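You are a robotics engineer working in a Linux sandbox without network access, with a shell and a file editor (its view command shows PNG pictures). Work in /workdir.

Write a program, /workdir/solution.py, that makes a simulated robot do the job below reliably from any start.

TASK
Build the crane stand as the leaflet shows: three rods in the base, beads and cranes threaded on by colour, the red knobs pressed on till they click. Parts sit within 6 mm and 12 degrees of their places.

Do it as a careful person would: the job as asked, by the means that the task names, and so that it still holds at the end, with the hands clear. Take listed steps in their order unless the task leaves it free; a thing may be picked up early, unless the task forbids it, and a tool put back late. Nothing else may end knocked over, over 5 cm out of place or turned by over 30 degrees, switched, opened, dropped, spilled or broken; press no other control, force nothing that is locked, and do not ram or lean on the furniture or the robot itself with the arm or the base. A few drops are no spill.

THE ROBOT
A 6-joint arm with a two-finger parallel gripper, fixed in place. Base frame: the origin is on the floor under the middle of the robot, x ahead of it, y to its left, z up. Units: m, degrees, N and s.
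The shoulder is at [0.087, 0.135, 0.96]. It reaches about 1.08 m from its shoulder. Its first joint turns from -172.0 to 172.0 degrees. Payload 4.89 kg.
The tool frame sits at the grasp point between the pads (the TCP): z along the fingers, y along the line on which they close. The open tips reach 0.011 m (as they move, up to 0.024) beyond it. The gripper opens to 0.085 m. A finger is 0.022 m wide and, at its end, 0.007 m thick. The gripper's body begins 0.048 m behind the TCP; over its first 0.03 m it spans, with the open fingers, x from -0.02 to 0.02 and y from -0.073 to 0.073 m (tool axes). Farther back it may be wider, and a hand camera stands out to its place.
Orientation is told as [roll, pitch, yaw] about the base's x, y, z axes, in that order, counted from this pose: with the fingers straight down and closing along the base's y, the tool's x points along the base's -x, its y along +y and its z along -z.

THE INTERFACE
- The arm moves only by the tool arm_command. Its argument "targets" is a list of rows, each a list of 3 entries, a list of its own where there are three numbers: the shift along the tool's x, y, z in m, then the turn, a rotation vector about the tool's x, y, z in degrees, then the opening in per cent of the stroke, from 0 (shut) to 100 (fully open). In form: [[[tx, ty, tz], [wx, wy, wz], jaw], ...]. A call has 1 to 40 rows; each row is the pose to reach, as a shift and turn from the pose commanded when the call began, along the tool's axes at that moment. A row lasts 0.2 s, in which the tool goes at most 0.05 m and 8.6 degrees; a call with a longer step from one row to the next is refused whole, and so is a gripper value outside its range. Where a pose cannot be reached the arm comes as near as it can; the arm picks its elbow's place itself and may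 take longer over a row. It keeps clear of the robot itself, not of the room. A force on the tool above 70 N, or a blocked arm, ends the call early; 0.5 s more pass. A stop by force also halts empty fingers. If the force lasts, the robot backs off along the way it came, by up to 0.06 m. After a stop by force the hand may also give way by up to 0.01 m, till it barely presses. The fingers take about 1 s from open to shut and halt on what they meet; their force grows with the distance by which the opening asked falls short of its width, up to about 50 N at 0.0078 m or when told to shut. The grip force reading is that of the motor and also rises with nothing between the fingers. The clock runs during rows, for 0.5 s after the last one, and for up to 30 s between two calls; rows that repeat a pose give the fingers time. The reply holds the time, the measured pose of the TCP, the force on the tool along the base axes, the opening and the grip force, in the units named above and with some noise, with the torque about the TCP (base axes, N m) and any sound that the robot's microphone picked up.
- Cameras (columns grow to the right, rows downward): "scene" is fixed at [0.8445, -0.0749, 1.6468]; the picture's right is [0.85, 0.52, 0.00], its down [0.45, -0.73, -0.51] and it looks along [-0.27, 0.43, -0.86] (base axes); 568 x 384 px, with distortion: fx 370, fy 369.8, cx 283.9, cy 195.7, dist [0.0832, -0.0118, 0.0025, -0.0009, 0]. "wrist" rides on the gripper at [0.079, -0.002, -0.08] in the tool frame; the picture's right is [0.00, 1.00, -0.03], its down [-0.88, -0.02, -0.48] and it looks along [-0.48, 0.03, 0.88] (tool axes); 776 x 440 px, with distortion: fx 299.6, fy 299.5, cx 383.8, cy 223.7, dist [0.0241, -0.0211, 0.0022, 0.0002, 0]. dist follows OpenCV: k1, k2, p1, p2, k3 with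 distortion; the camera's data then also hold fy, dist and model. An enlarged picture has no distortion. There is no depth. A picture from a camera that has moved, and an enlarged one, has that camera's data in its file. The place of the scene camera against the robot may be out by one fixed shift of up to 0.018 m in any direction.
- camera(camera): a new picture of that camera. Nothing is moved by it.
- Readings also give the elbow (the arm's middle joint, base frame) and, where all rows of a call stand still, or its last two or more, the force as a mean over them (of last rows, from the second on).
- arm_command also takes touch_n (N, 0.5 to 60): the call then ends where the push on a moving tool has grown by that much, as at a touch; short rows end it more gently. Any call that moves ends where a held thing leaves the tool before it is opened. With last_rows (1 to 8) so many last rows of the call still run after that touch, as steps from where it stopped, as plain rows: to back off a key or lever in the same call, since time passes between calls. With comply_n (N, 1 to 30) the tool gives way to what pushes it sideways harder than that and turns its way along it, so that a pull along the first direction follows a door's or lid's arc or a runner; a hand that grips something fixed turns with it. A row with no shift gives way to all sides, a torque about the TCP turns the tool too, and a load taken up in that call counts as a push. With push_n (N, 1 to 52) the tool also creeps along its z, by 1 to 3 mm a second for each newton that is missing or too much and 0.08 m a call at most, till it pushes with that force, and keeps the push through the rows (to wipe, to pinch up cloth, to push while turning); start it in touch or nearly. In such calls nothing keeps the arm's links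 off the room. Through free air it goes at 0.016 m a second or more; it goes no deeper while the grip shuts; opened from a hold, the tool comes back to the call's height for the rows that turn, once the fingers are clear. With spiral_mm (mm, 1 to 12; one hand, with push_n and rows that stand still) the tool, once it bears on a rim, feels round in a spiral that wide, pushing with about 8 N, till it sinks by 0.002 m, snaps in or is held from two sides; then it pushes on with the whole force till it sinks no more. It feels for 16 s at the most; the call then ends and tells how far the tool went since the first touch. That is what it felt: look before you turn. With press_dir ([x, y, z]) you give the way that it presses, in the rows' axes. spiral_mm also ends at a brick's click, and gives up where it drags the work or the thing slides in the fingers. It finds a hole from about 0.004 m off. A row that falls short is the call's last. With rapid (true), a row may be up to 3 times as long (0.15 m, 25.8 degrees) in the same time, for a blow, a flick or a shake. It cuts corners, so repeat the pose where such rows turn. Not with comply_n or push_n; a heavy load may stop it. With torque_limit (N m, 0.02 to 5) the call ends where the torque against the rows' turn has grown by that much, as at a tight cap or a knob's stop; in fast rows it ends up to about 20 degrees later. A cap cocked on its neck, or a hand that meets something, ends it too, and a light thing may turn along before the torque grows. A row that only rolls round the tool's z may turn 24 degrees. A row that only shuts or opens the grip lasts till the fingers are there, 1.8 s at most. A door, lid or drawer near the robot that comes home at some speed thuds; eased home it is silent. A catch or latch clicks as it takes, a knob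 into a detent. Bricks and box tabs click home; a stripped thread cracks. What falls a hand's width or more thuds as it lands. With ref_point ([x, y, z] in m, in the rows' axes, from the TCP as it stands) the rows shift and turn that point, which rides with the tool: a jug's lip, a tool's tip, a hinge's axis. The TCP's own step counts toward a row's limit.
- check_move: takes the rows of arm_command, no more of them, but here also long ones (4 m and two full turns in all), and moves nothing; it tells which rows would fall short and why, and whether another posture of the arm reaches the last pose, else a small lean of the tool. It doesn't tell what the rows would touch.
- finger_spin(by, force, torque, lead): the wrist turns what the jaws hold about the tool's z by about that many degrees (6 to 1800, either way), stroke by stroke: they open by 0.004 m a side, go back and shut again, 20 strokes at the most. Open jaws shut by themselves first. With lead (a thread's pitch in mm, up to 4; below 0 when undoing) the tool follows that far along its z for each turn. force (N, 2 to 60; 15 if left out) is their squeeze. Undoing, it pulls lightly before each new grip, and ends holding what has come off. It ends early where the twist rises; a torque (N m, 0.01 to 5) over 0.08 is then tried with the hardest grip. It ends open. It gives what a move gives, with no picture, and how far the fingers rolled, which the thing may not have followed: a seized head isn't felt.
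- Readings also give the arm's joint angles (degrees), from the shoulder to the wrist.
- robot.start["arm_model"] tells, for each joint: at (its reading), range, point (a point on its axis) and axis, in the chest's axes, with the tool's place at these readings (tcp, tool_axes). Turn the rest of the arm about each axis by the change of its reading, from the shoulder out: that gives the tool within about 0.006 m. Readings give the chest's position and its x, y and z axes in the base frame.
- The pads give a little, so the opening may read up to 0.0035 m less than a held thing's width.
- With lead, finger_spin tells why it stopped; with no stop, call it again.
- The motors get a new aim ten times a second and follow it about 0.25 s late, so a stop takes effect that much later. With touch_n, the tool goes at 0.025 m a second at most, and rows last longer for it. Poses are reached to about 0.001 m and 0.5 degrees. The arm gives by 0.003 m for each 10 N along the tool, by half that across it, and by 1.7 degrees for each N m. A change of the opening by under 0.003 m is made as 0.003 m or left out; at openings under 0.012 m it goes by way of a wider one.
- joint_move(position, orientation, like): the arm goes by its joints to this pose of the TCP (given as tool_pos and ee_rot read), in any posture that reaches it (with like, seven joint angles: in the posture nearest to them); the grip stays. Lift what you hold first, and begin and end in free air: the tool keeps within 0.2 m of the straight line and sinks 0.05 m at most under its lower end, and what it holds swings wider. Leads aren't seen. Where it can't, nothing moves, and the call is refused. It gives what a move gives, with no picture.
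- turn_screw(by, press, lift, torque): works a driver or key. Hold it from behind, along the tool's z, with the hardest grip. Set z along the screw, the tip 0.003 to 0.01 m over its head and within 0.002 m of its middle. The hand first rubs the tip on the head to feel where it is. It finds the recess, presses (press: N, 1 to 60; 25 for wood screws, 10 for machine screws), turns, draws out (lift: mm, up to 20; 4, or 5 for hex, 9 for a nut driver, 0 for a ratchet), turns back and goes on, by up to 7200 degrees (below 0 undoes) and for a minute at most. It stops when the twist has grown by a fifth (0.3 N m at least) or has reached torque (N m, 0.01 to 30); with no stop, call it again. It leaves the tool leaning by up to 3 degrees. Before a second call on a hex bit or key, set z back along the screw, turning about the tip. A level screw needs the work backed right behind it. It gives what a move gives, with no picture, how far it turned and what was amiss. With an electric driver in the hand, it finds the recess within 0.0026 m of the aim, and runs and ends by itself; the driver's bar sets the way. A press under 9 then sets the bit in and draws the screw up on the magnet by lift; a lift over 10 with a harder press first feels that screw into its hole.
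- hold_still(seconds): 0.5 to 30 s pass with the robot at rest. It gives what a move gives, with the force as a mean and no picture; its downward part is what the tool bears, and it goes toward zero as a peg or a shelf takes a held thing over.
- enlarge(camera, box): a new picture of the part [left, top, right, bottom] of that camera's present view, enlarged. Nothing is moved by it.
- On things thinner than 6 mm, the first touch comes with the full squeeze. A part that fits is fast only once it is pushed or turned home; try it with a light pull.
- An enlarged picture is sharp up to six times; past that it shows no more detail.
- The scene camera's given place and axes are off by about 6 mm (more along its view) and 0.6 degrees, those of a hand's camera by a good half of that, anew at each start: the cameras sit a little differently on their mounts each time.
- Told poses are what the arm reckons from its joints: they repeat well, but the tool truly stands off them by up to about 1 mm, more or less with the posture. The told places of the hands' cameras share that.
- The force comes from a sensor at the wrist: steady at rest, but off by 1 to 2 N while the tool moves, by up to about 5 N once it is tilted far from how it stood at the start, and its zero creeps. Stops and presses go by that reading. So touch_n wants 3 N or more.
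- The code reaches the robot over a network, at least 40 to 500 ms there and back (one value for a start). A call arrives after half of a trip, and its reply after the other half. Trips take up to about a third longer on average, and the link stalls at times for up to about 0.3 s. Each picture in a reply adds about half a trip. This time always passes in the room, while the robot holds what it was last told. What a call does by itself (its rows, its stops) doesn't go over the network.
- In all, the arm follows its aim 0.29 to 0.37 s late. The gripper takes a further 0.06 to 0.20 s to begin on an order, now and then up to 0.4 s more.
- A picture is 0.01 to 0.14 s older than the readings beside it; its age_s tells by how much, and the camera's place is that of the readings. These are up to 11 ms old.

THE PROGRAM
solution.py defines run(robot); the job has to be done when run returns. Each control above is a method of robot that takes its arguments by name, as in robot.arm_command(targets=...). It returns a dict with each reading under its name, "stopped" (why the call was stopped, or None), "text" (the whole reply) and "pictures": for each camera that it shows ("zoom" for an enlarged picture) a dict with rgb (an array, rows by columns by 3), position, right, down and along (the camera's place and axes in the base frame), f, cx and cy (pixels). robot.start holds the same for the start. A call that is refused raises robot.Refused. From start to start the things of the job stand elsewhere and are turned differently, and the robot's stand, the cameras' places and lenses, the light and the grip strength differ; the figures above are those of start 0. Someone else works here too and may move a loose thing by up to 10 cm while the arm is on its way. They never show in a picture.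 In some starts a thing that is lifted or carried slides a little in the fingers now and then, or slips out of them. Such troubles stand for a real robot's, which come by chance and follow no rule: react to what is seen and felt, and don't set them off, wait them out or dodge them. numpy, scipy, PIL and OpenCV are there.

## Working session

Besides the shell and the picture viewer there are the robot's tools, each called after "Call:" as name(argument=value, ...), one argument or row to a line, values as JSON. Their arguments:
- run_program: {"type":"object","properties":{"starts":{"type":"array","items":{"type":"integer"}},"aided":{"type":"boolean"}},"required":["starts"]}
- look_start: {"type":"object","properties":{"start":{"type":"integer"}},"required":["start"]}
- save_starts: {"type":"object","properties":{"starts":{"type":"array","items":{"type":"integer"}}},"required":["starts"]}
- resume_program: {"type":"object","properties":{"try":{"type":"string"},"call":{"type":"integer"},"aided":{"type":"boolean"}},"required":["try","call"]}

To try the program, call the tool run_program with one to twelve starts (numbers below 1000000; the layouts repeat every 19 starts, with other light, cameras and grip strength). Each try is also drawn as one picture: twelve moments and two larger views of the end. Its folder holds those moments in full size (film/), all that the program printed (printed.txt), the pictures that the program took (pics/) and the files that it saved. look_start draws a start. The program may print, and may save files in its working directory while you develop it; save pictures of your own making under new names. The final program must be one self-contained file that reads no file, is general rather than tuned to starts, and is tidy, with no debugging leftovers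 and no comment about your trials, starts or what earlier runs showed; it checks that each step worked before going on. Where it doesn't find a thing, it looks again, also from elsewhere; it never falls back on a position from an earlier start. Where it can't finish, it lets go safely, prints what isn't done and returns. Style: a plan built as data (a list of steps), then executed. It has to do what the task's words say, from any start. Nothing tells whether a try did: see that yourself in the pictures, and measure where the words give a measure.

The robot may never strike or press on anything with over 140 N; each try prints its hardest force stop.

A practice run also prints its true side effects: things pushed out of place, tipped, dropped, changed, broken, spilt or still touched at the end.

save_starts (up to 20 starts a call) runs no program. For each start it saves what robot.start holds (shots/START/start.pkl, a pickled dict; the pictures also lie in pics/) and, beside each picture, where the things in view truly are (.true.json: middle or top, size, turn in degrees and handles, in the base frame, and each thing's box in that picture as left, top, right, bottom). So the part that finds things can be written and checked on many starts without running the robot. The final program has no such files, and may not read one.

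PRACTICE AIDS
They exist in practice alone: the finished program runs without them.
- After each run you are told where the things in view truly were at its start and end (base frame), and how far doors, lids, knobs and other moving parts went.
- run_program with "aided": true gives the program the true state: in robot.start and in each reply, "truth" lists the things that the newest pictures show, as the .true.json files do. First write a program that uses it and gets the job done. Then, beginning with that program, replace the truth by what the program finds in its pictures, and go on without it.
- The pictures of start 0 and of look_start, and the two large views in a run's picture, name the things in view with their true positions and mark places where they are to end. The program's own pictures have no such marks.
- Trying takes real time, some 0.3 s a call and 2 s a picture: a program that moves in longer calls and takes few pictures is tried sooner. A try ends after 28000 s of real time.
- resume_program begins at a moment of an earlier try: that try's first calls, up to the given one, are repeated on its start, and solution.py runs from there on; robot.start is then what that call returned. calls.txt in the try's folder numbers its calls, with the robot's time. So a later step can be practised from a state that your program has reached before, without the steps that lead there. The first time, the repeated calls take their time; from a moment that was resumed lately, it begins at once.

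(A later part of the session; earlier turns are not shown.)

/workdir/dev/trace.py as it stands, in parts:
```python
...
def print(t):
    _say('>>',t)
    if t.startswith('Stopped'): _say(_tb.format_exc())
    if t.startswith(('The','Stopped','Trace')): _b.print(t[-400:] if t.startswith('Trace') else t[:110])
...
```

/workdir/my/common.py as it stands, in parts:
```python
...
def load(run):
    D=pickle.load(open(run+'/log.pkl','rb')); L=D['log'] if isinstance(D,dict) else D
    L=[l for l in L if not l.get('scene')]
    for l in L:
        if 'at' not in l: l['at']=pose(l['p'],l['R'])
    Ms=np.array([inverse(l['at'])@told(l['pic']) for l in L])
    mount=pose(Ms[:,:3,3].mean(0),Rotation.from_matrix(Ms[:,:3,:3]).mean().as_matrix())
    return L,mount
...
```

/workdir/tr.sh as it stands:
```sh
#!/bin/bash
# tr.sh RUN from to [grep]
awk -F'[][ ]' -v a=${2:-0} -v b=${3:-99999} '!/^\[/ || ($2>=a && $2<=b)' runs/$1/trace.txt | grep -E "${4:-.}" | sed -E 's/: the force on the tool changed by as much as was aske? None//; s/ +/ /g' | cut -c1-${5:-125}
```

View /tmp/a.jpg

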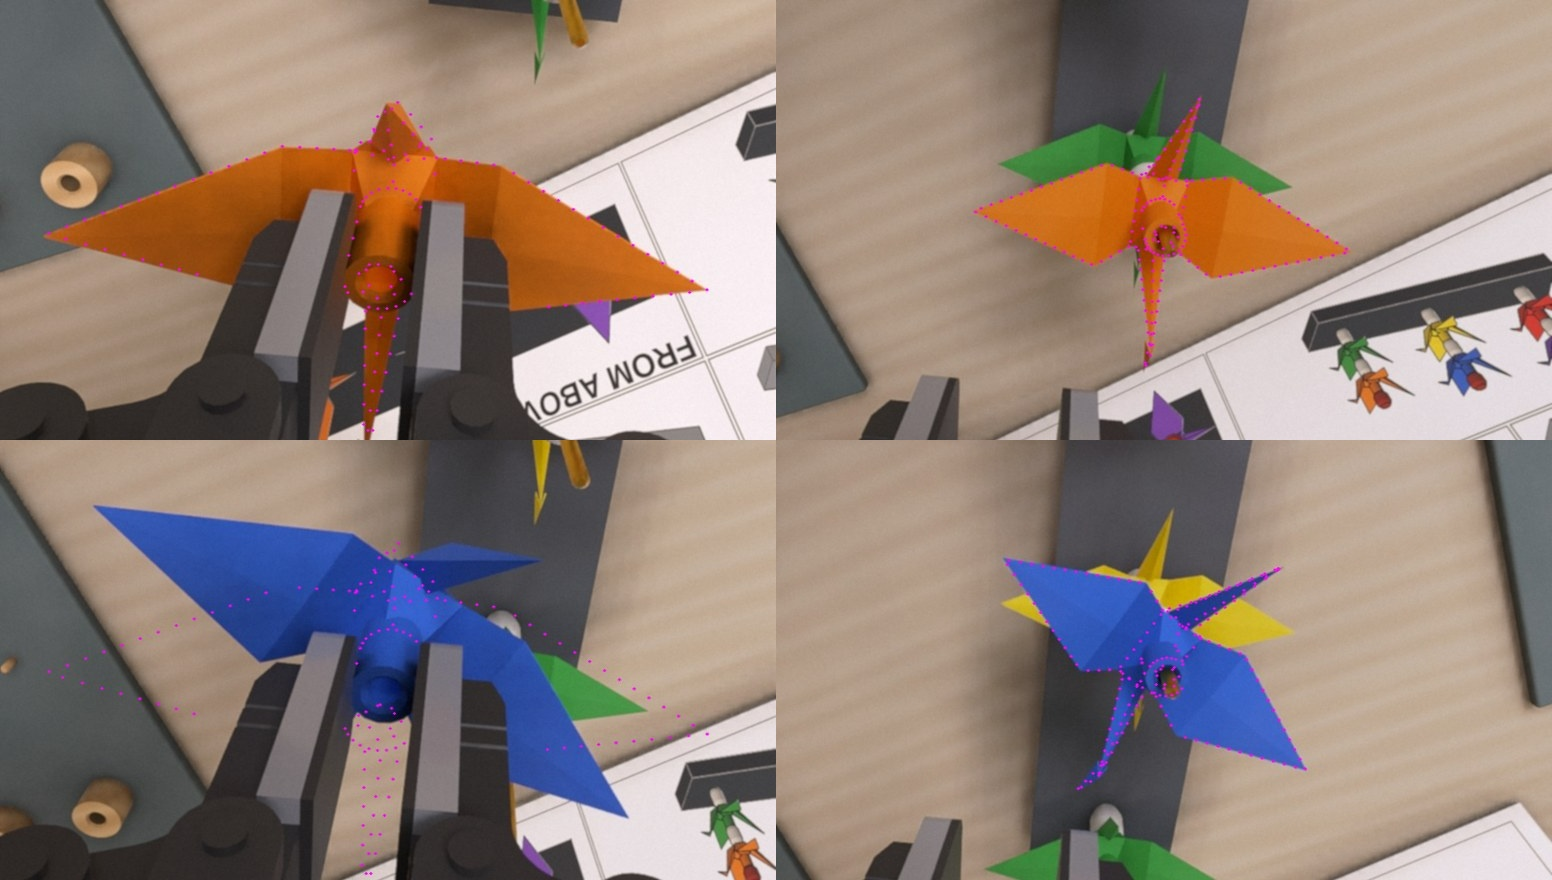

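```bash
cd /workdir && ls runs/040_start2037/pics | grep -v json | sed -n '100,150p' | tr '\n' ' '; python - <<'E'
import pickle,numpy as np
d='runs/040_start2037/'
s,L=pickle.load(open(d+'calls.pkl','rb'))
for i in range(338,412):
    n,k,e=L[i]
    if 'tool_pos' in e and (i>383 or e.get('heard')): print(i+1,len(k.get('targets',[])),e['clock'],np.round(np.array(e['tool_pos'])*1000),e.get('ee_rot'),e.get('force'),e.get('heard') or '',e.get('stopped') or '')
    elif e.get('heard'): print(i+1,e.get('heard'))
E
```

```text
339_zoom.png 342_zoom.png 344_zoom.png 351_zoom.png 353_zoom.png 354_zoom.png 360_zoom.png 363_zoom.png 365_zoom.png 372_zoom.png 374_zoom.png 375_zoom.png 381_zoom.png 384_zoom.png 386_zoom.png 393_zoom.png 395_zoom.png 396_zoom.png 402_zoom.png 414_zoom.png 416_zoom.png 423_zoom.png 425_zoom.png 426_zoom.png 432_zoom.png 446_zoom.png 448_zoom.png 454_zoom.png 456_zoom.png 458_zoom.png 460_zoom.png 462_zoom.png 464_zoom.png 466_zoom.png 469_zoom.png 471_zoom.png 473_zoom.png 475_zoom.png 477_zoom.png 479_zoom.png 481_zoom.png 483_zoom.png 485_zoom.png 487_zoom.png 489_zoom.png 491_zoom.png 493_zoom.png 496_zoom.png 498_zoom.png 500_zoom.png 502_zoom.png 365 4 716.8 [174. 554. 936.] [-0.1, -0.3, 78.5] [-0.4, 0.0, 13.0] snap 
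385 3 753.4 [241. 647. 956.] [0.1, -0.1, 60.5] [0.0, -0.1, 0.3]  
386 3 754.7 [221. 682. 955.] [0.0, 0.1, 60.5] [-0.1, -0.6, 1.1]  
388 2 756.5 [221. 682. 955.] [0.0, 0.0, 60.5] [-0.2, -0.5, 1.0]  
389 4 758.0 [241. 647. 951.] [-0.3, 0.0, 74.5] [0.1, 0.1, 1.2]  
390 3 759.3 [241. 647. 940.] [-0.3, 0.0, 74.4] [-0.1, 0.1, 1.7]  
391 4 760.8 [242. 647. 938.] [-0.3, 0.0, 74.4] [-0.4, 0.0, 1.5]  
392 5 762.5 [241. 648. 938.] [-0.3, -0.1, 74.4] [0.2, -0.2, 4.6]  
393 4 764.0 [241. 648. 937.] [-0.3, -0.3, 74.4] [-0.1, -0.6, 11.1]  
394 4 765.5 [242. 647. 937.] [-0.3, -0.4, 74.4] [0.2, -0.6, 14.8]  
395 4 767.0 [241. 648. 936.] [-0.3, -0.5, 74.4] [0.1, -0.4, 16.8] snap 
396 4 768.5 [242. 647. 937.] [-0.3, 0.0, 74.4] [-0.5, -0.6, 0.4]  
397 4 769.9 [242. 647. 968.] [-0.3, 0.0, 74.4] [-0.2, 0.0, 0.7]  
398 2 771.8 [242. 647. 968.] [0.2, -0.1, 74.4] [0.1, 0.2, 0.9]  
399 15 775.5 [601. 564. 827.] [-0.1, 0.3, 30.2] [-0.8, -0.1, 0.7]  
401 4 777.2 [636. 504. 828.] [0.2, -0.1, 29.7] [0.5, -0.5, 1.6]  
403 3 780.8 [602. 524. 815.] [0.2, -0.1, 29.7] [0.5, -0.6, 0.9]  
404 10 783.5 [603. 525. 785.] [0.2, -0.1, 29.7] [-0.1, 0.5, 1.0]  
405 2 785.0 [603. 525. 785.] [0.2, -0.1, 29.7] [-0.3, 0.6, 1.1]  
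406 16 789.1 [433. 688. 804.] [0.2, 0.0, 29.7] [-0.2, -0.4, 1.3]  
407 13 792.5 [350. 742. 954.] [0.0, -0.1, 59.6] [0.0, 0.0, 1.1]  
409 5 794.4 [289. 777. 954.] [0.0, -0.1, 59.6] [-0.2, -0.7, 0.8]  
411 16 798.7 [ 164.  587. 1129.] [0.0, -7.8, 34.5] [0.3, 0.4, 1.2]  
```

```bash
cd /workdir && python - <<'E'
import cv2,numpy as np,json
d='runs/040_start2037/'
names=['381','384','393','395','396','402','423','425','426','432','454','456']
ims=[]
for n in names:
    im=cv2.resize(cv2.imread(d+'pics/%s_zoom.png'%n),(388,220))
    j=json.load(open(d+'pics/%s_zoom.json'%n))
    cv2.putText(im,n+' '+str(np.round(j['position'],2)),(3,15),0,0.5,(0,0,255),1)
    ims.append(im)
cv2.imwrite('/tmp/a.jpg',np.vstack([np.hstack(ims[i:i+4]) for i in (0,4,8)]))
E
```

```text
(no output)
```

View /tmp/a.jpg

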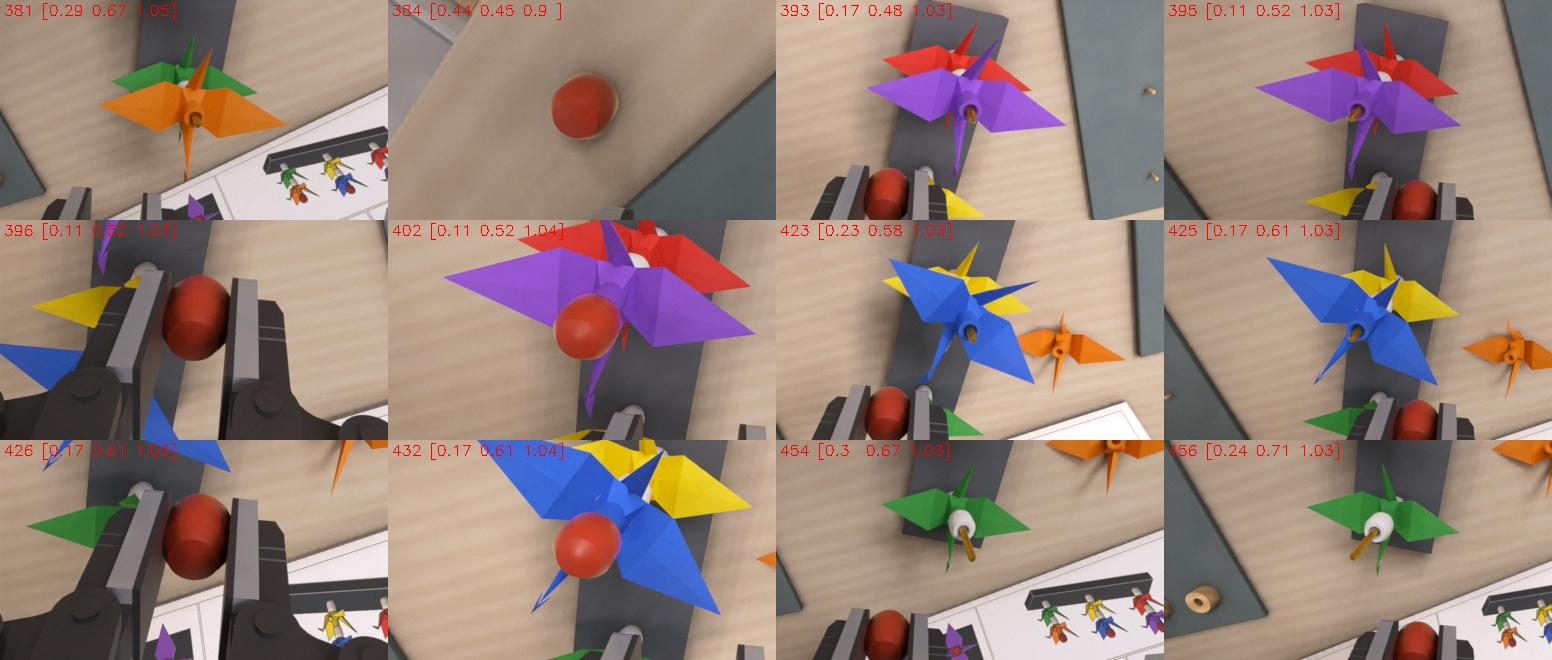

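```bash
cd /workdir && ./tr.sh 040_start2045 150 204 . 170; ls runs/040_start2045 | grep -E "ov_1[5-9]" | tr '\n' ' '
```

```text
[153 72s] inplace bead True 0.81/0.81 [0.46 0.13 0. ] [0. 0. 0.]
[153 72s] STEP put the red crane (left)
[158 74s] measure red crane None moved None
[165 83s] register [0.47 0.85 0.75] bea3 kno3 red1* ora1 yel1 gre1* blu1 pur1
[165 83s] register [0.47 0.85 0.75] bea3 kno3 red1* ora1 yel1 gre1* blu1 pur1
[165 83s] >> put the red crane (left): it is not where it was seen
[169 86s] measure red crane score 0.67/0.62 at [512.34 927.29 750.31] lean 28.9 yaw -54.0 moved [-0.34 0.05 -0.7 ]
[169 89s] >> shove red crane [-510.04 -34.22 -10.54] lean 41 by [62.43 18.09 0. ]
[182 95s] register [0.52 0.93 0.75] bea3 kno3 red1* ora1 yel1 gre1* blu1 pur1
[182 96s] register [0.52 0.93 0.75] bea3 kno3 red1* ora1 yel1 gre1* blu1 pur1
[182 96s] >> put the red crane (left): it had to be pushed into the open
[186 98s] measure red crane score 0.70/0.68 at [514.21 925.47 753.35] lean 44.2 yaw -53.0 moved [-0.73 -0.21 -0.08]
[186 100s] >> shove red crane [-502.92 -28.13 -9.98] lean 42 by [64.34 9.22 0. ]
[199 107s] register [0.53 0.93 0.75] bea3 kno3 red0 ora1 yel1 gre1* blu1 pur1
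[199 114s] register [0.53 0.93 0.75] bea3 kno3 red1* ora1 yel1 gre1* blu1 pur1
[199 114s] >> put the red crane (left): it had to be pushed into the open
[203 117s] measure red crane score 0.73/0.72 at [514.51 925.72 753.23] lean 44.2 yaw -53.3 moved [-0.35 -0.32 0.38]
[203 119s] >> shove red crane [-503.08 -27.81 -10.1 ] lean 42 by [64.34 9.22 0. ]
 File "solution.py", line 2447, in run
 builder.do(to_do[0])
 ~~~~~~~~~~^^^^^^^^^^
 File "solution.py", line 2483, in new
 g=after(*a,**k); next(g); r=old(*a,**k)
 ~~~^^^^^^^^
 File "solution.py", line 2163, in do
 raise CannotFinish(f"gave up on: {step}")
<run_path>.CannotFinish: gave up on: put the red crane (left)
ov_153_in_bead.jpg ov_158_m_red_crane.jpg ov_165_reg.jpg ov_169_m_red_crane.jpg ov_182_reg.jpg ov_186_m_red_crane.jpg ov_199_reg.jpg 
```

View /workdir/runs/040_start2045/film.png

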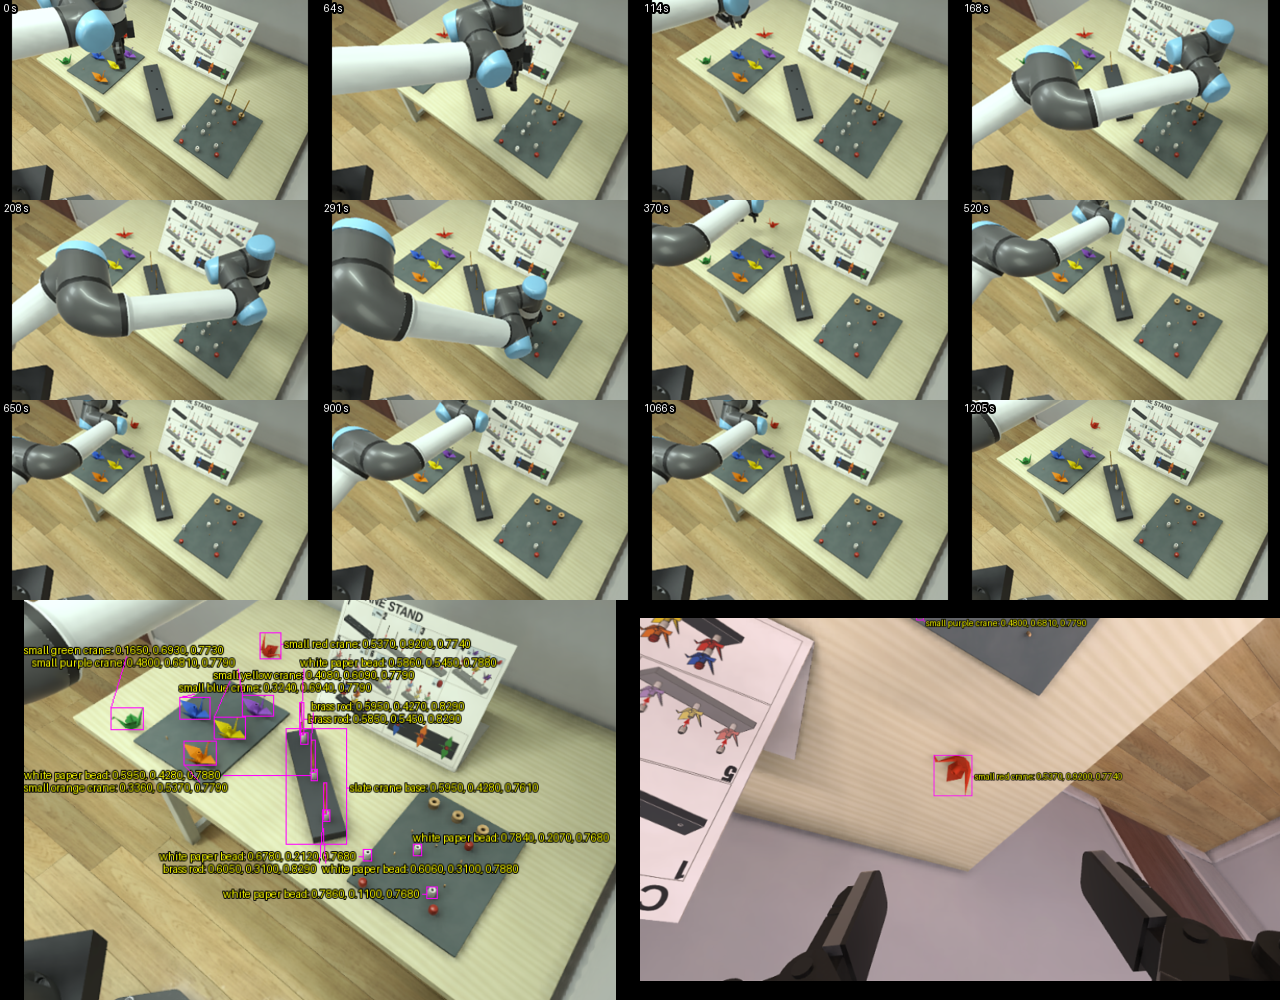

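```bash
cd /workdir && cat my/common.py my/mkresume.py my/ed.py; cat src/b_shapes.py
```

```text
import glob,pickle,json,time,sys
_src=''.join(open(f).read() for f in sorted(glob.glob('/workdir/src/*.py')))
open('/tmp/allsrc.py','w').write(_src)
exec(compile(_src,'/tmp/allsrc.py','exec'))
np.set_printoptions(precision=2,suppress=True,linewidth=160)
def told(w): return pose(w['position'],Rotation.from_matrix(np.array([w['right'],w['down'],w['along']]).T).as_matrix())
def load(run):
    D=pickle.load(open(run+'/log.pkl','rb')); L=D['log'] if isinstance(D,dict) else D
    L=[l for l in L if not l.get('scene')]
    for l in L:
        if 'at' not in l: l['at']=pose(l['p'],l['R'])
    Ms=np.array([inverse(l['at'])@told(l['pic']) for l in L])
    mount=pose(Ms[:,:3,3].mean(0),Rotation.from_matrix(Ms[:,:3,:3]).mean().as_matrix())
    return L,mount
def mk(l,mount,true):
    hand=told(l['pic'])@inverse(mount); return Picture(l['pic'],hand@true,hand,l['gap'])
def draw(m,place,im=None,col=(0,0,255),k=1):
    if im is None: im=cv2.resize(m.picture.rgb[:,:,::-1],None,fx=k,fy=k,interpolation=cv2.INTER_CUBIC)
    m.lay(place)
    for p,n,r in zip(m.pixels,m.normals,m.rim):
        cv2.circle(im,tuple(np.round(((p+.5)*k-.5)*16).astype(int)),12,col if r else (255,0,255),-1,cv2.LINE_AA,4)
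    return im
def grid(ims,cols,out='/workdir/my/m.png',k=1):
    ims=[cv2.resize(i,None,fx=k,fy=k,interpolation=cv2.INTER_AREA) for i in ims]
    H=max(i.shape[0] for i in ims);W=max(i.shape[1] for i in ims)
    M=np.zeros(((len(ims)+cols-1)//cols*H,cols*W,3),np.uint8)
    for j,im in enumerate(ims): M[j//cols*H:j//cols*H+im.shape[0],j%cols*W:j%cols*W+im.shape[1]]=im if im.ndim==3 else im[...,None]
    cv2.imwrite(out,M)
def truth(n): return json.load(open(f'/workdir/shots/{n%19}/pics/000_scene.true.json'))['things']
import os
def calibrated(run):
    L,mount=load(run); N={l['name']:l for l in L}
    f='/tmp/cal_'+run.strip('/').split('_')[-1]+'.pkl'
    if not os.path.exists(f):
        P=[Picture(N[n]['pic'],mount,np.eye(4),N[n]['gap'] if N[n]['gap']>0.002 else -0.0013) for n in(('pads_open','pads_shut') if 'pads_open' in N else ('open','f20'))]
        pl=fit_pads(*P).place
        pickle.dump((inverse(pl)@mount,colour_cast(P[0],pl)),open(f,'wb'))
    true,cast=pickle.load(open(f,'rb'))
    def mk(l):
        hand=told(l['pic'])@inverse(mount); return Picture(l['pic'],hand@true,hand,l['gap'],cast)
    return lambda *names:[mk(l) for l in L if l['name'] in names or (names[0].endswith('*') and l['name'].startswith(names[0][:-1]))]

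class Run:
    """pictures of a traced run by call number"""
    def __init__(s,run):
        s.dir=run if '/' in run else glob.glob('/workdir/runs/'+run+'*')[0]
        s.start,s.L=pickle.load(open(s.dir+'/calls.pkl','rb'))
        files=[f for f in sorted(glob.glob(s.dir+'/pics/*.png'),key=lambda f:int(os.path.basename(f).split('_')[0])) if not os.path.basename(f).startswith('000_')]
        s.calls=[i+1 for i,(n,k,e) in enumerate(s.L) if e['pictures']]
        s.files=dict(zip(s.calls,files[-len(s.calls):])); s.state={}
        class R: pass
        r=R(); r.start=s.start; arm=Arm(r); s.eye=Eye(r,arm); s.arm=arm
        for i,(n,k,e) in enumerate(s.L):
            if 'tool_pos' in e: arm.note(e)
            s.state[i+1]=(arm.at,arm.gap)
        Ms=np.array([inverse(s.state[c][0])@told(s.shot(c,False)) for c in s.calls if s.L[c-1][1].get('camera')!='scene'])
        s.told=pose(Ms[:,:3,3].mean(0),Rotation.from_matrix(Ms[:,:3,:3]).mean().as_matrix())
        if os.path.exists(s.dir+'/cal.pkl'):
            s.eye.mount,s.eye.cast=s.mount,s.cast=pickle.load(open(s.dir+'/cal.pkl','rb')); return
        first=[c for c in s.calls if s.L[c-1][0]=='camera'][0]
        cal=[c for c in s.calls if c<first][-2:]
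        P=[Picture(s.shot(c),s.eye.told_mounts[0],pose(),s.state[c][1]) for c in cal]
        pl=fit_pads(*P).place; s.mount=inverse(pl)@s.eye.told_mounts[0]; s.cast=colour_cast(P[-1],pl)
        s.eye.mount,s.eye.cast=s.mount,s.cast
    def shot(s,c,rgb=True):
        d=dict(list(s.L[c-1][2]['pictures'].values())[0])
        if rgb: d['rgb']=cv2.imread(s.files[c])[:,:,::-1].copy()
        return d
    def __call__(s,*cs):
        out=[]
        for c in cs:
            d=s.shot(c); hand=told(d)@inverse(s.told); out.append(Picture(d,hand@s.mount,hand,s.state[c][1],s.cast))
        return out
    def before(s,c,n): return [k for k in s.calls if k<=c][-n:]
    def show(s,cs,cols=3,k=.66):
        ims=[]
        for c in cs:
            im=cv2.imread(s.files[c]); cv2.putText(im,str(c),(5,25),0,.9,(255,0,255),2); ims.append(im)
        grid(ims,cols,k=k)
def mock(n):
    """pilot on the true layout n (leaflet placed as in a surveyed layout)"""
    S=pickle.load(open('/tmp/surv.pkl','rb')); st=pickle.load(open(f'/workdir/shots/{n}/start.pkl','rb'))
    class R: start=st
    arm=Arm(R); eye=Eye(R,arm); T=truth(n); tb=[t for t in T if 'base' in t['name']][0]
    base=pose([*tb['centre'][:2],tb['foot_top_z'][1]])@turn(UP,tb['yaw'])
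    if base[:3,1]@base[:3,3]<0: base=base@turn(UP,180)
    b0,_,_,l0=S.get(n,S[0])
    if b0[:3,0]@l0[:3,0]<0: b0=b0@turn(UP,180)
    bench=Bench(base,tb['size'][0]/.3,l0 if n in S else base@inverse(b0)@l0)
    bench.extent=np.vstack([bench.extent]+[t['centre'] for t in T])
    return Pilot(arm,eye,bench),T
def build(bench,upto=6):
    for post in range(3):
        for nm in ['rod','bead','red crane','bead','blue crane','knob'][:upto]:
            s=bench.sorts[nm]; bench.stacks[post].append(Part(s,pose(bench.seat(s,post),bench.base[:3,:3])))
def truth_of(n):
    d=f'/workdir/shots/{n}/pics/'; T=json.load(open(d+'000_scene.true.json'))['things']
    for t in json.load(open(d+'000_wrist.true.json'))['things']:
        if not any(t['name']==u['name'] and norm(np.subtract(t['centre'],u['centre']))<.004 for u in T): T.append(t)
    return T
def bench_of(R):
    """bench as surveyed in a traced run (cached)"""
    f='/tmp/bench_'+os.path.basename(R.dir)+'.pkl'
    if not os.path.exists(f):
        cs=[c for c in R.calls if R.L[c-1][0]=='camera'][:6]; P=R(*cs)
        centre=R.arm.kinematics.hub*(1,1,0)+0.72*unit((P[2].eye-R.arm.kinematics.hub)*(1,1,0))
        centre[2]=rough_level(P[:-1],centre)+11*MM; b=find_base(P[:-1],centre,0.45)
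        exec(_src[_src.index('def leaning_plane'):_src.index('def find_leaflet')].replace('< 30','< 15'),globals())
        l=find_leaflet(P,b.place[2,3]-BASE_SIZE[2]*MM)
        pickle.dump((b.place@turn(UP,0 if b.place[:3,0]@l[:3,0]>0 else 180),b.scale,l),open(f,'wb'))
    return Bench(*pickle.load(open(f,'rb')))
def registers(R):
    """(call, centre) of the searches of a traced run"""
    import re
    f=R.dir+'/trace.txt'
    return [(int(m[1]),np.array(m[2].split(),float)) for m in re.finditer(r'\[(\d+) \d+s\] register \[(.*?)\]',open(f).read())]

def hand_cases(kind):
    for c in pickle.load(open('/tmp/hand.pkl','rb')):
        if c['name'].split()[-1]==kind:
            c['P']=[Picture(dict(d,rgb=cv2.imread(f)[:,:,::-1].copy()),cam,pose(),gap,cast) for f,d,cam,gap,cast in c['pics']]
            w=c['name'].split(); c['sort']=Sort(w[-1],c['scale'],w[0] if len(w)>1 else None); yield c

def fallen_sets(pattern='019_*'):
    import re
    for d in sorted(glob.glob('/workdir/runs/'+pattern)):
        R=Run(d); bench=bench_of(R)
        for m in re.finditer(r'\[(\d+) \d+s\] register \[(.*?)\]',open(d+'/trace.txt').read()):
            if ',' in m[2]: yield os.path.basename(d),bench,R(*R.before(int(m[1]),3)),np.array(eval(m[2]))
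        if '018_' in d: yield os.path.basename(d),bench,R(*R.calls[-3:]),bench.on_mat(bench.base[:3,3])

def restore(run,call=10**9):
    """pilot in the state that a traced run had at (or last before) a call"""
    d=glob.glob('/workdir/runs/'+run)[0]; S=pickle.load(open(d+'/states.pkl','rb')); st=pickle.load(open(d+'/calls.pkl','rb'))[0]
    base,scale,leaflet,loose,stacks,clear,extent,mount,aim,gap=S[max(k for k in S if k<=call)]
    class R: start=st
    arm=Arm(R); eye=Eye(R,arm); eye.mount=mount; arm.aim=arm.at=aim; arm.gap=gap; B=Bench(base,scale,leaflet)
    f=lambda ps:[Part(B.sorts[n],p,s) for n,p,s in ps]
    B.loose,B.stacks,B.clearings,B.extent=f(loose),[f(x) for x in stacks],clear,extent
    return Pilot(arm,eye,B)
"""mkresume.py RUN CALL NSTEPS: solution.py goes on from a traced state"""
from common import *
import base64,re,zlib
run,call,n=sys.argv[1],int(sys.argv[2]),int(sys.argv[3]); d='/workdir/runs/'+run
S=pickle.load(open(d+'/states.pkl','rb')); R=Run(d); st=dict(R.start); st.pop('truth',None)
st['pictures']={'wrist':dict(st['pictures']['wrist'],rgb=np.zeros_like(st['pictures']['wrist']['rgb']))}
cols=eval(re.search(r'colours (.*)',open(d+'/trace.txt').read())[1]); k=max(k for k in S if k<=call); print('state of',k)
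blob=base64.b64encode(zlib.compress(pickle.dumps((st,S[k],cols,R.cast)))).decode()
os.system('/workdir/build.sh')
open('/workdir/solution.py','a').write(f'''
def _run(robot):
    import base64,zlib
    robot.start,(base,scale,leaflet,loose,stacks,clear,extent,mount,aim,gap),cols,cast=_pickle.loads(zlib.decompress(base64.b64decode("{blob}")))
    arm=Arm(robot); eye=Eye(robot,arm); eye.mount,eye.cast=mount,cast; arm.note(robot.hold_still(seconds=.5)); arm.aim=arm.at; arm.opening=min(arm.gap,.085); B=Bench(base,scale,leaflet)
    _pickle.dump((mount,cast),open('cal.pkl','wb')); _say('colours',cols); _say('base score',scale)
    f=lambda ps:[Part(B.sorts[n],p,s) for n,p,s in ps]
    B.loose,B.stacks,B.clearings,B.extent=f(loose),[f(x) for x in stacks],clear,extent
    b=Builder(Pilot(arm,eye,B)); plan=make_plan(cols); i=[i for i,s in enumerate(plan) if s.action=='put'][len(B.built)]
    {(sys.argv+['pass'])[4]}
    for s in plan[i:i+{n}]: b.do(s)
    print('The steps are done')
''')
def sub(f,a,b,n=1):
    p='/workdir/'+(f if '/' in f else 'src/'+f); s=open(p).read()
    assert s.count(a)==n,(f,s.count(a),a[:80]); open(p,'w').write(s.replace(a,b))
def between(f,a,z,b):
    p='/workdir/'+(f if '/' in f else 'src/'+f); s=open(p).read()
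    assert s.count(a)==1,(f,s.count(a),a[:80]); i=s.index(a); j=s.index(z,i+1) if z else len(s); open(p,'w').write(s[:i]+b+s[j:])
# ---------------------------------------------------------------- shapes
# Sizes are in mm at scale 1; the kit's true scale is measured on the base.

BASE_SIZE = (300.0, 70.3, 26.6)
HOLE_PITCH, HOLE_DEPTH = 111.8, 19.0
LENGTH = {"rod": 140.0, "bead": 24.7, "crane": 30.0, "knob": 18.6, "ring": 15.0, "peg": 8.0}
GRIP_WIDTH = {"rod": 3.6, "bead": 15.0, "crane": 10.7, "knob": 17.0, "ring": 24.0, "peg": 4.0}
FOOT_LENGTH, KNOB_SET_DEPTH, MAT_THICKNESS = 19.0, 6.4, 7.5
PROFILES = {
    "rod": [(0, 0), (3.0, 0), (3.8, 1), (3.8, FOOT_LENGTH), (1.8, FOOT_LENGTH),
            (1.8, 138.2), (0.9, 140), (0, 140)],
    "bead": [(2.4, 0.9), (3.3, 0), (6, 0), (7.5, 6.2), (7.5, 18.5), (6, 24.7),
             (3.3, 24.7), (2.4, 23.8), (2.4, 0.9)],
    "knob": [(0, 0), (6.2, 0), (8.45, 4.5), (8.45, 14.1), (6.2, 18.6), (0, 18.6)],
    "ring": [(4.2, 0), (12, 0), (12, 15), (5, 15), (4.2, 14), (4.2, 0)],
    "peg": [(0, 0), (2, 0), (2, 7.4), (1.4, 8), (0, 8)],
}
CRANE_HUES = {"red": 1.0, "orange": 29.0, "yellow": 55.0, "green": 119.0,
              "blue": 220.0, "purple": 271.0}
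BRASS_HUE = 42.0
# On the leaflet: the sheet's corners, and the lower, the upper and the top-view cranes.
SHEET = ((-310, -46), (113, 258))
DRAWN_CRANES = np.array([(-235, 15), (-199, 5), (-162, -4), (-235, 32), (-199, 23), (-162, 13),
                         (-68, 14), (0, 14), (68, 14)])


class Shape:
    """A triangle mesh that tells which of its edges a camera sees."""

    def __init__(self, triangles_mm, scale=1.0):
        corners = np.round(np.asarray(triangles_mm, float), 4)
        area = norm(np.cross(corners[:, 1] - corners[:, 0], corners[:, 2] - corners[:, 0]))
        self.triangles = corners[area > 1e-6] * MM * scale
        self.vertices, index = np.unique(self.triangles.reshape(-1, 3), axis=0,
                                         return_inverse=True)
        flanks = {}
        for a, b, c in index.reshape(-1, 3).tolist():
            for i, j, k in ((a, b, c), (b, c, a), (c, a, b)):
                flanks.setdefault((min(i, j), max(i, j)), []).append(k)
        self.edges = self.vertices[[[i, j, k[0], k[-1]] for (i, j), k in flanks.items()]]
        a, b, c, d = self.edges.transpose(1, 0, 2)
        self.sharp = angle_between(np.cross(b - a, c - a), np.cross(d - a, b - a)) > 35

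    def hides(self, eye, points, slack=0.4 * MM):
        """Which of the points lie behind the mesh as seen from the eye."""
        a, b, c = (self.triangles - eye).transpose(1, 0, 2)
        volume = np.sum(np.cross(a, b) * c, 1)
        rays = unit(points - eye)
        u, v, w = (rays @ (np.cross(p, q).T * np.sign(volume))
                   for p, q in ((a, b), (b, c), (c, a)))
        behind = (u + v + w) * (norm(points - eye) - slack)[:, None] > np.abs(volume)
        return ((u >= 0) & (v >= 0) & (w >= 0) & behind).any(1)

    def outline(self, eye, count):
        """Points on the visible edges, the directions across them (into the
        shape), and whether each lies on the rim against the background."""
        a, b, c, d = (self.edges - eye).transpose(1, 0, 2)
        across = unit(np.cross(a, b))
        across *= np.where(np.sum(across * c, 1) < 0, -1, 1)[:, None]
        contour = np.sum(across * d, 1) > 0
        length = np.cumsum(norm(unit(a) - unit(b)) * (contour | self.sharp))
        marks = (np.arange(count) + 0.5) / count * length[-1]
        edge = np.searchsorted(length, marks)
        share = (length[edge] - marks) / np.diff(length, prepend=0)[edge]
        points = eye + a[edge] + share[:, None] * (b[edge] - a[edge])
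        seen = ~self.hides(eye, points)
        points, across = points[seen], across[edge][seen]
        return points, across, ~self.hides(eye, points - 0.3 * MM * across, slack=-1.0)

    def surface(self, spacing):
        """Points spread over the mesh."""
        clouds = []
        for a, b, c in self.triangles:
            n = int(np.ceil(max(norm(b - a), norm(c - a), norm(c - b)) / spacing))
            u, v = np.mgrid[:n + 1, :n + 1].reshape(2, -1, 1) / n
            clouds.append((a + u * (b - a) + v * (c - a))[(u + v)[:, 0] < 1.001])
        cloud = np.vstack([self.vertices] + clouds)
        return cloud[np.unique(np.round(cloud / spacing), axis=0, return_index=True)[1]]


def quad(a, b, c, d):
    return [[a, b, c], [a, c, d]]


def lathe(profile, centre=(0, 0, 0), sides=36):
    spokes = heading(np.arange(sides + 1) * 360 / sides)
    rings = [centre + r * spokes + z * UP for r, z in profile]
    return [t for low, high in zip(rings, rings[1:]) for k in range(sides)
            for t in quad(low[k], low[k + 1], high[k + 1], high[k])]


def cuboid(low, high):
    c = list(itertools.product(*zip(low, high)))
    faces = ((0, 1, 3, 2), (4, 5, 7, 6), (0, 1, 5, 4), (2, 3, 7, 6), (0, 2, 6, 4), (1, 3, 7, 5))
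    return [t for face in faces for t in quad(*(c[k] for k in face))]


def crane_mesh():
    """Origin at the lower end of the tube, head toward +x."""
    mesh = lathe([(5.35, 13), (5.35, 30), (3.3, 30), (2.4, 29.1), (2.4, 13)], sides=24)
    for y in (1, -1):
        wing_tip = (0, 51.1 * y, 25.7)
        mesh.append([(-14.9, 17 * y, 18.6), (14.9, 17 * y, 18.6), wing_tip])
        mesh += quad((-10.6, 6.8 * y, 10.8), (10.6, 6.8 * y, 10.8),
                     (14.9, 17 * y, 18.6), (-14.9, 17 * y, 18.6))
        mesh += quad((-10.6, 6.8 * y, 10.8), (10.6, 6.8 * y, 10.8),
                     (6.5, 6.8 * y, 0), (-6.5, 6.8 * y, 0))
        mesh.append([(-10.6, 6.8 * y, 10.8), (10.6, 6.8 * y, 10.8), (0, 0, 14)])
        for x, end in ((1, (30.5, 0, 38.8)), (-1, (-38.3, 0, 44.8))):
            root, flank = (10.6 * x, 6.8 * y, 10.8), (11.5 * x, 4.2 * y, 8.5)
            nape, knee, heel = (10.6 * x, 0, 13), (17.2 * x, 0, 5.1), (6.5 * x, 6.8 * y, 0)
            mesh += [[root, nape, (0, 0, 14)], [root, nape, flank], [root, flank, heel],
                     [heel, flank, knee], [nape, flank, end], [knee, flank, end]]
    return mesh + [[(30.5, 0, 38.8), (40.6, 0, 31.5), (28.5, 0, 34.5)]]


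def base_mesh():
    """Origin in the middle of the top face, length along x."""
    length, width, height = BASE_SIZE
    return cuboid((-length / 2, -width / 2, -height), (length / 2, width / 2, 0))


def rod_end_mesh(length):
    """The upper end of a rod, with the origin at its tip."""
    return lathe([(1.8, -length), (1.8, -1.8), (0.9, 0), (0, 0)], sides=16)


def rod_foot_mesh():
    return lathe(PROFILES["rod"][:5] + [(1.8, FOOT_LENGTH + 2)])


def sheet_mesh():
    (left, bottom), (right, top) = SHEET
    return quad((left, bottom, 0), (right, bottom, 0), (right, top, 0), (left, top, 0))


def hole_mesh():
    return lathe([(5.35, 0), (4, -1.35)])


def finger_reach(gap):
    """How far the fingertips stand out beyond the TCP at this opening (m)."""
    return 0.024 - 0.057 * (1 - np.sqrt(1 - (gap / 0.114 - 0.1045) ** 2))


FINGERTIP_BOXES = [0, 1, 4, 5]


def finger_boxes(gap):
    """Boxes (mm, tool frame) round each pad, the finger's back and its links."""
    h, t = gap / 2 / MM, finger_reach(gap) / MM
    boxes = np.array([[(-11, h, t - 37.5), (11, h + 7.5, t)],
                      [(-8, h + 7, t - 42), (8, h + 16.5, t - 6)],
                      [(-20, h + 2, t - 60), (20, h + 34, t - 40)],
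                      [(-20, min(h + 2, 14), -78), (20, 60 + 0.31 * h, t - 56)]])
    return np.concatenate([boxes, np.sort(boxes * (1, -1, 1), axis=1)])


def pad_mesh(gap):
    """The grey sides of both pads, which the wrist camera faces."""
    inner, end = gap / 2 / MM + 1.45, finger_reach(gap) / MM - 2.2
    return [t for y in (1, -1) for t in quad(
        (11, inner * y, end), (11, (inner + 5.1) * y, end),
        (11, (inner + 5.1) * y, end - 34.3), (11, inner * y, end - 34.3))]
```

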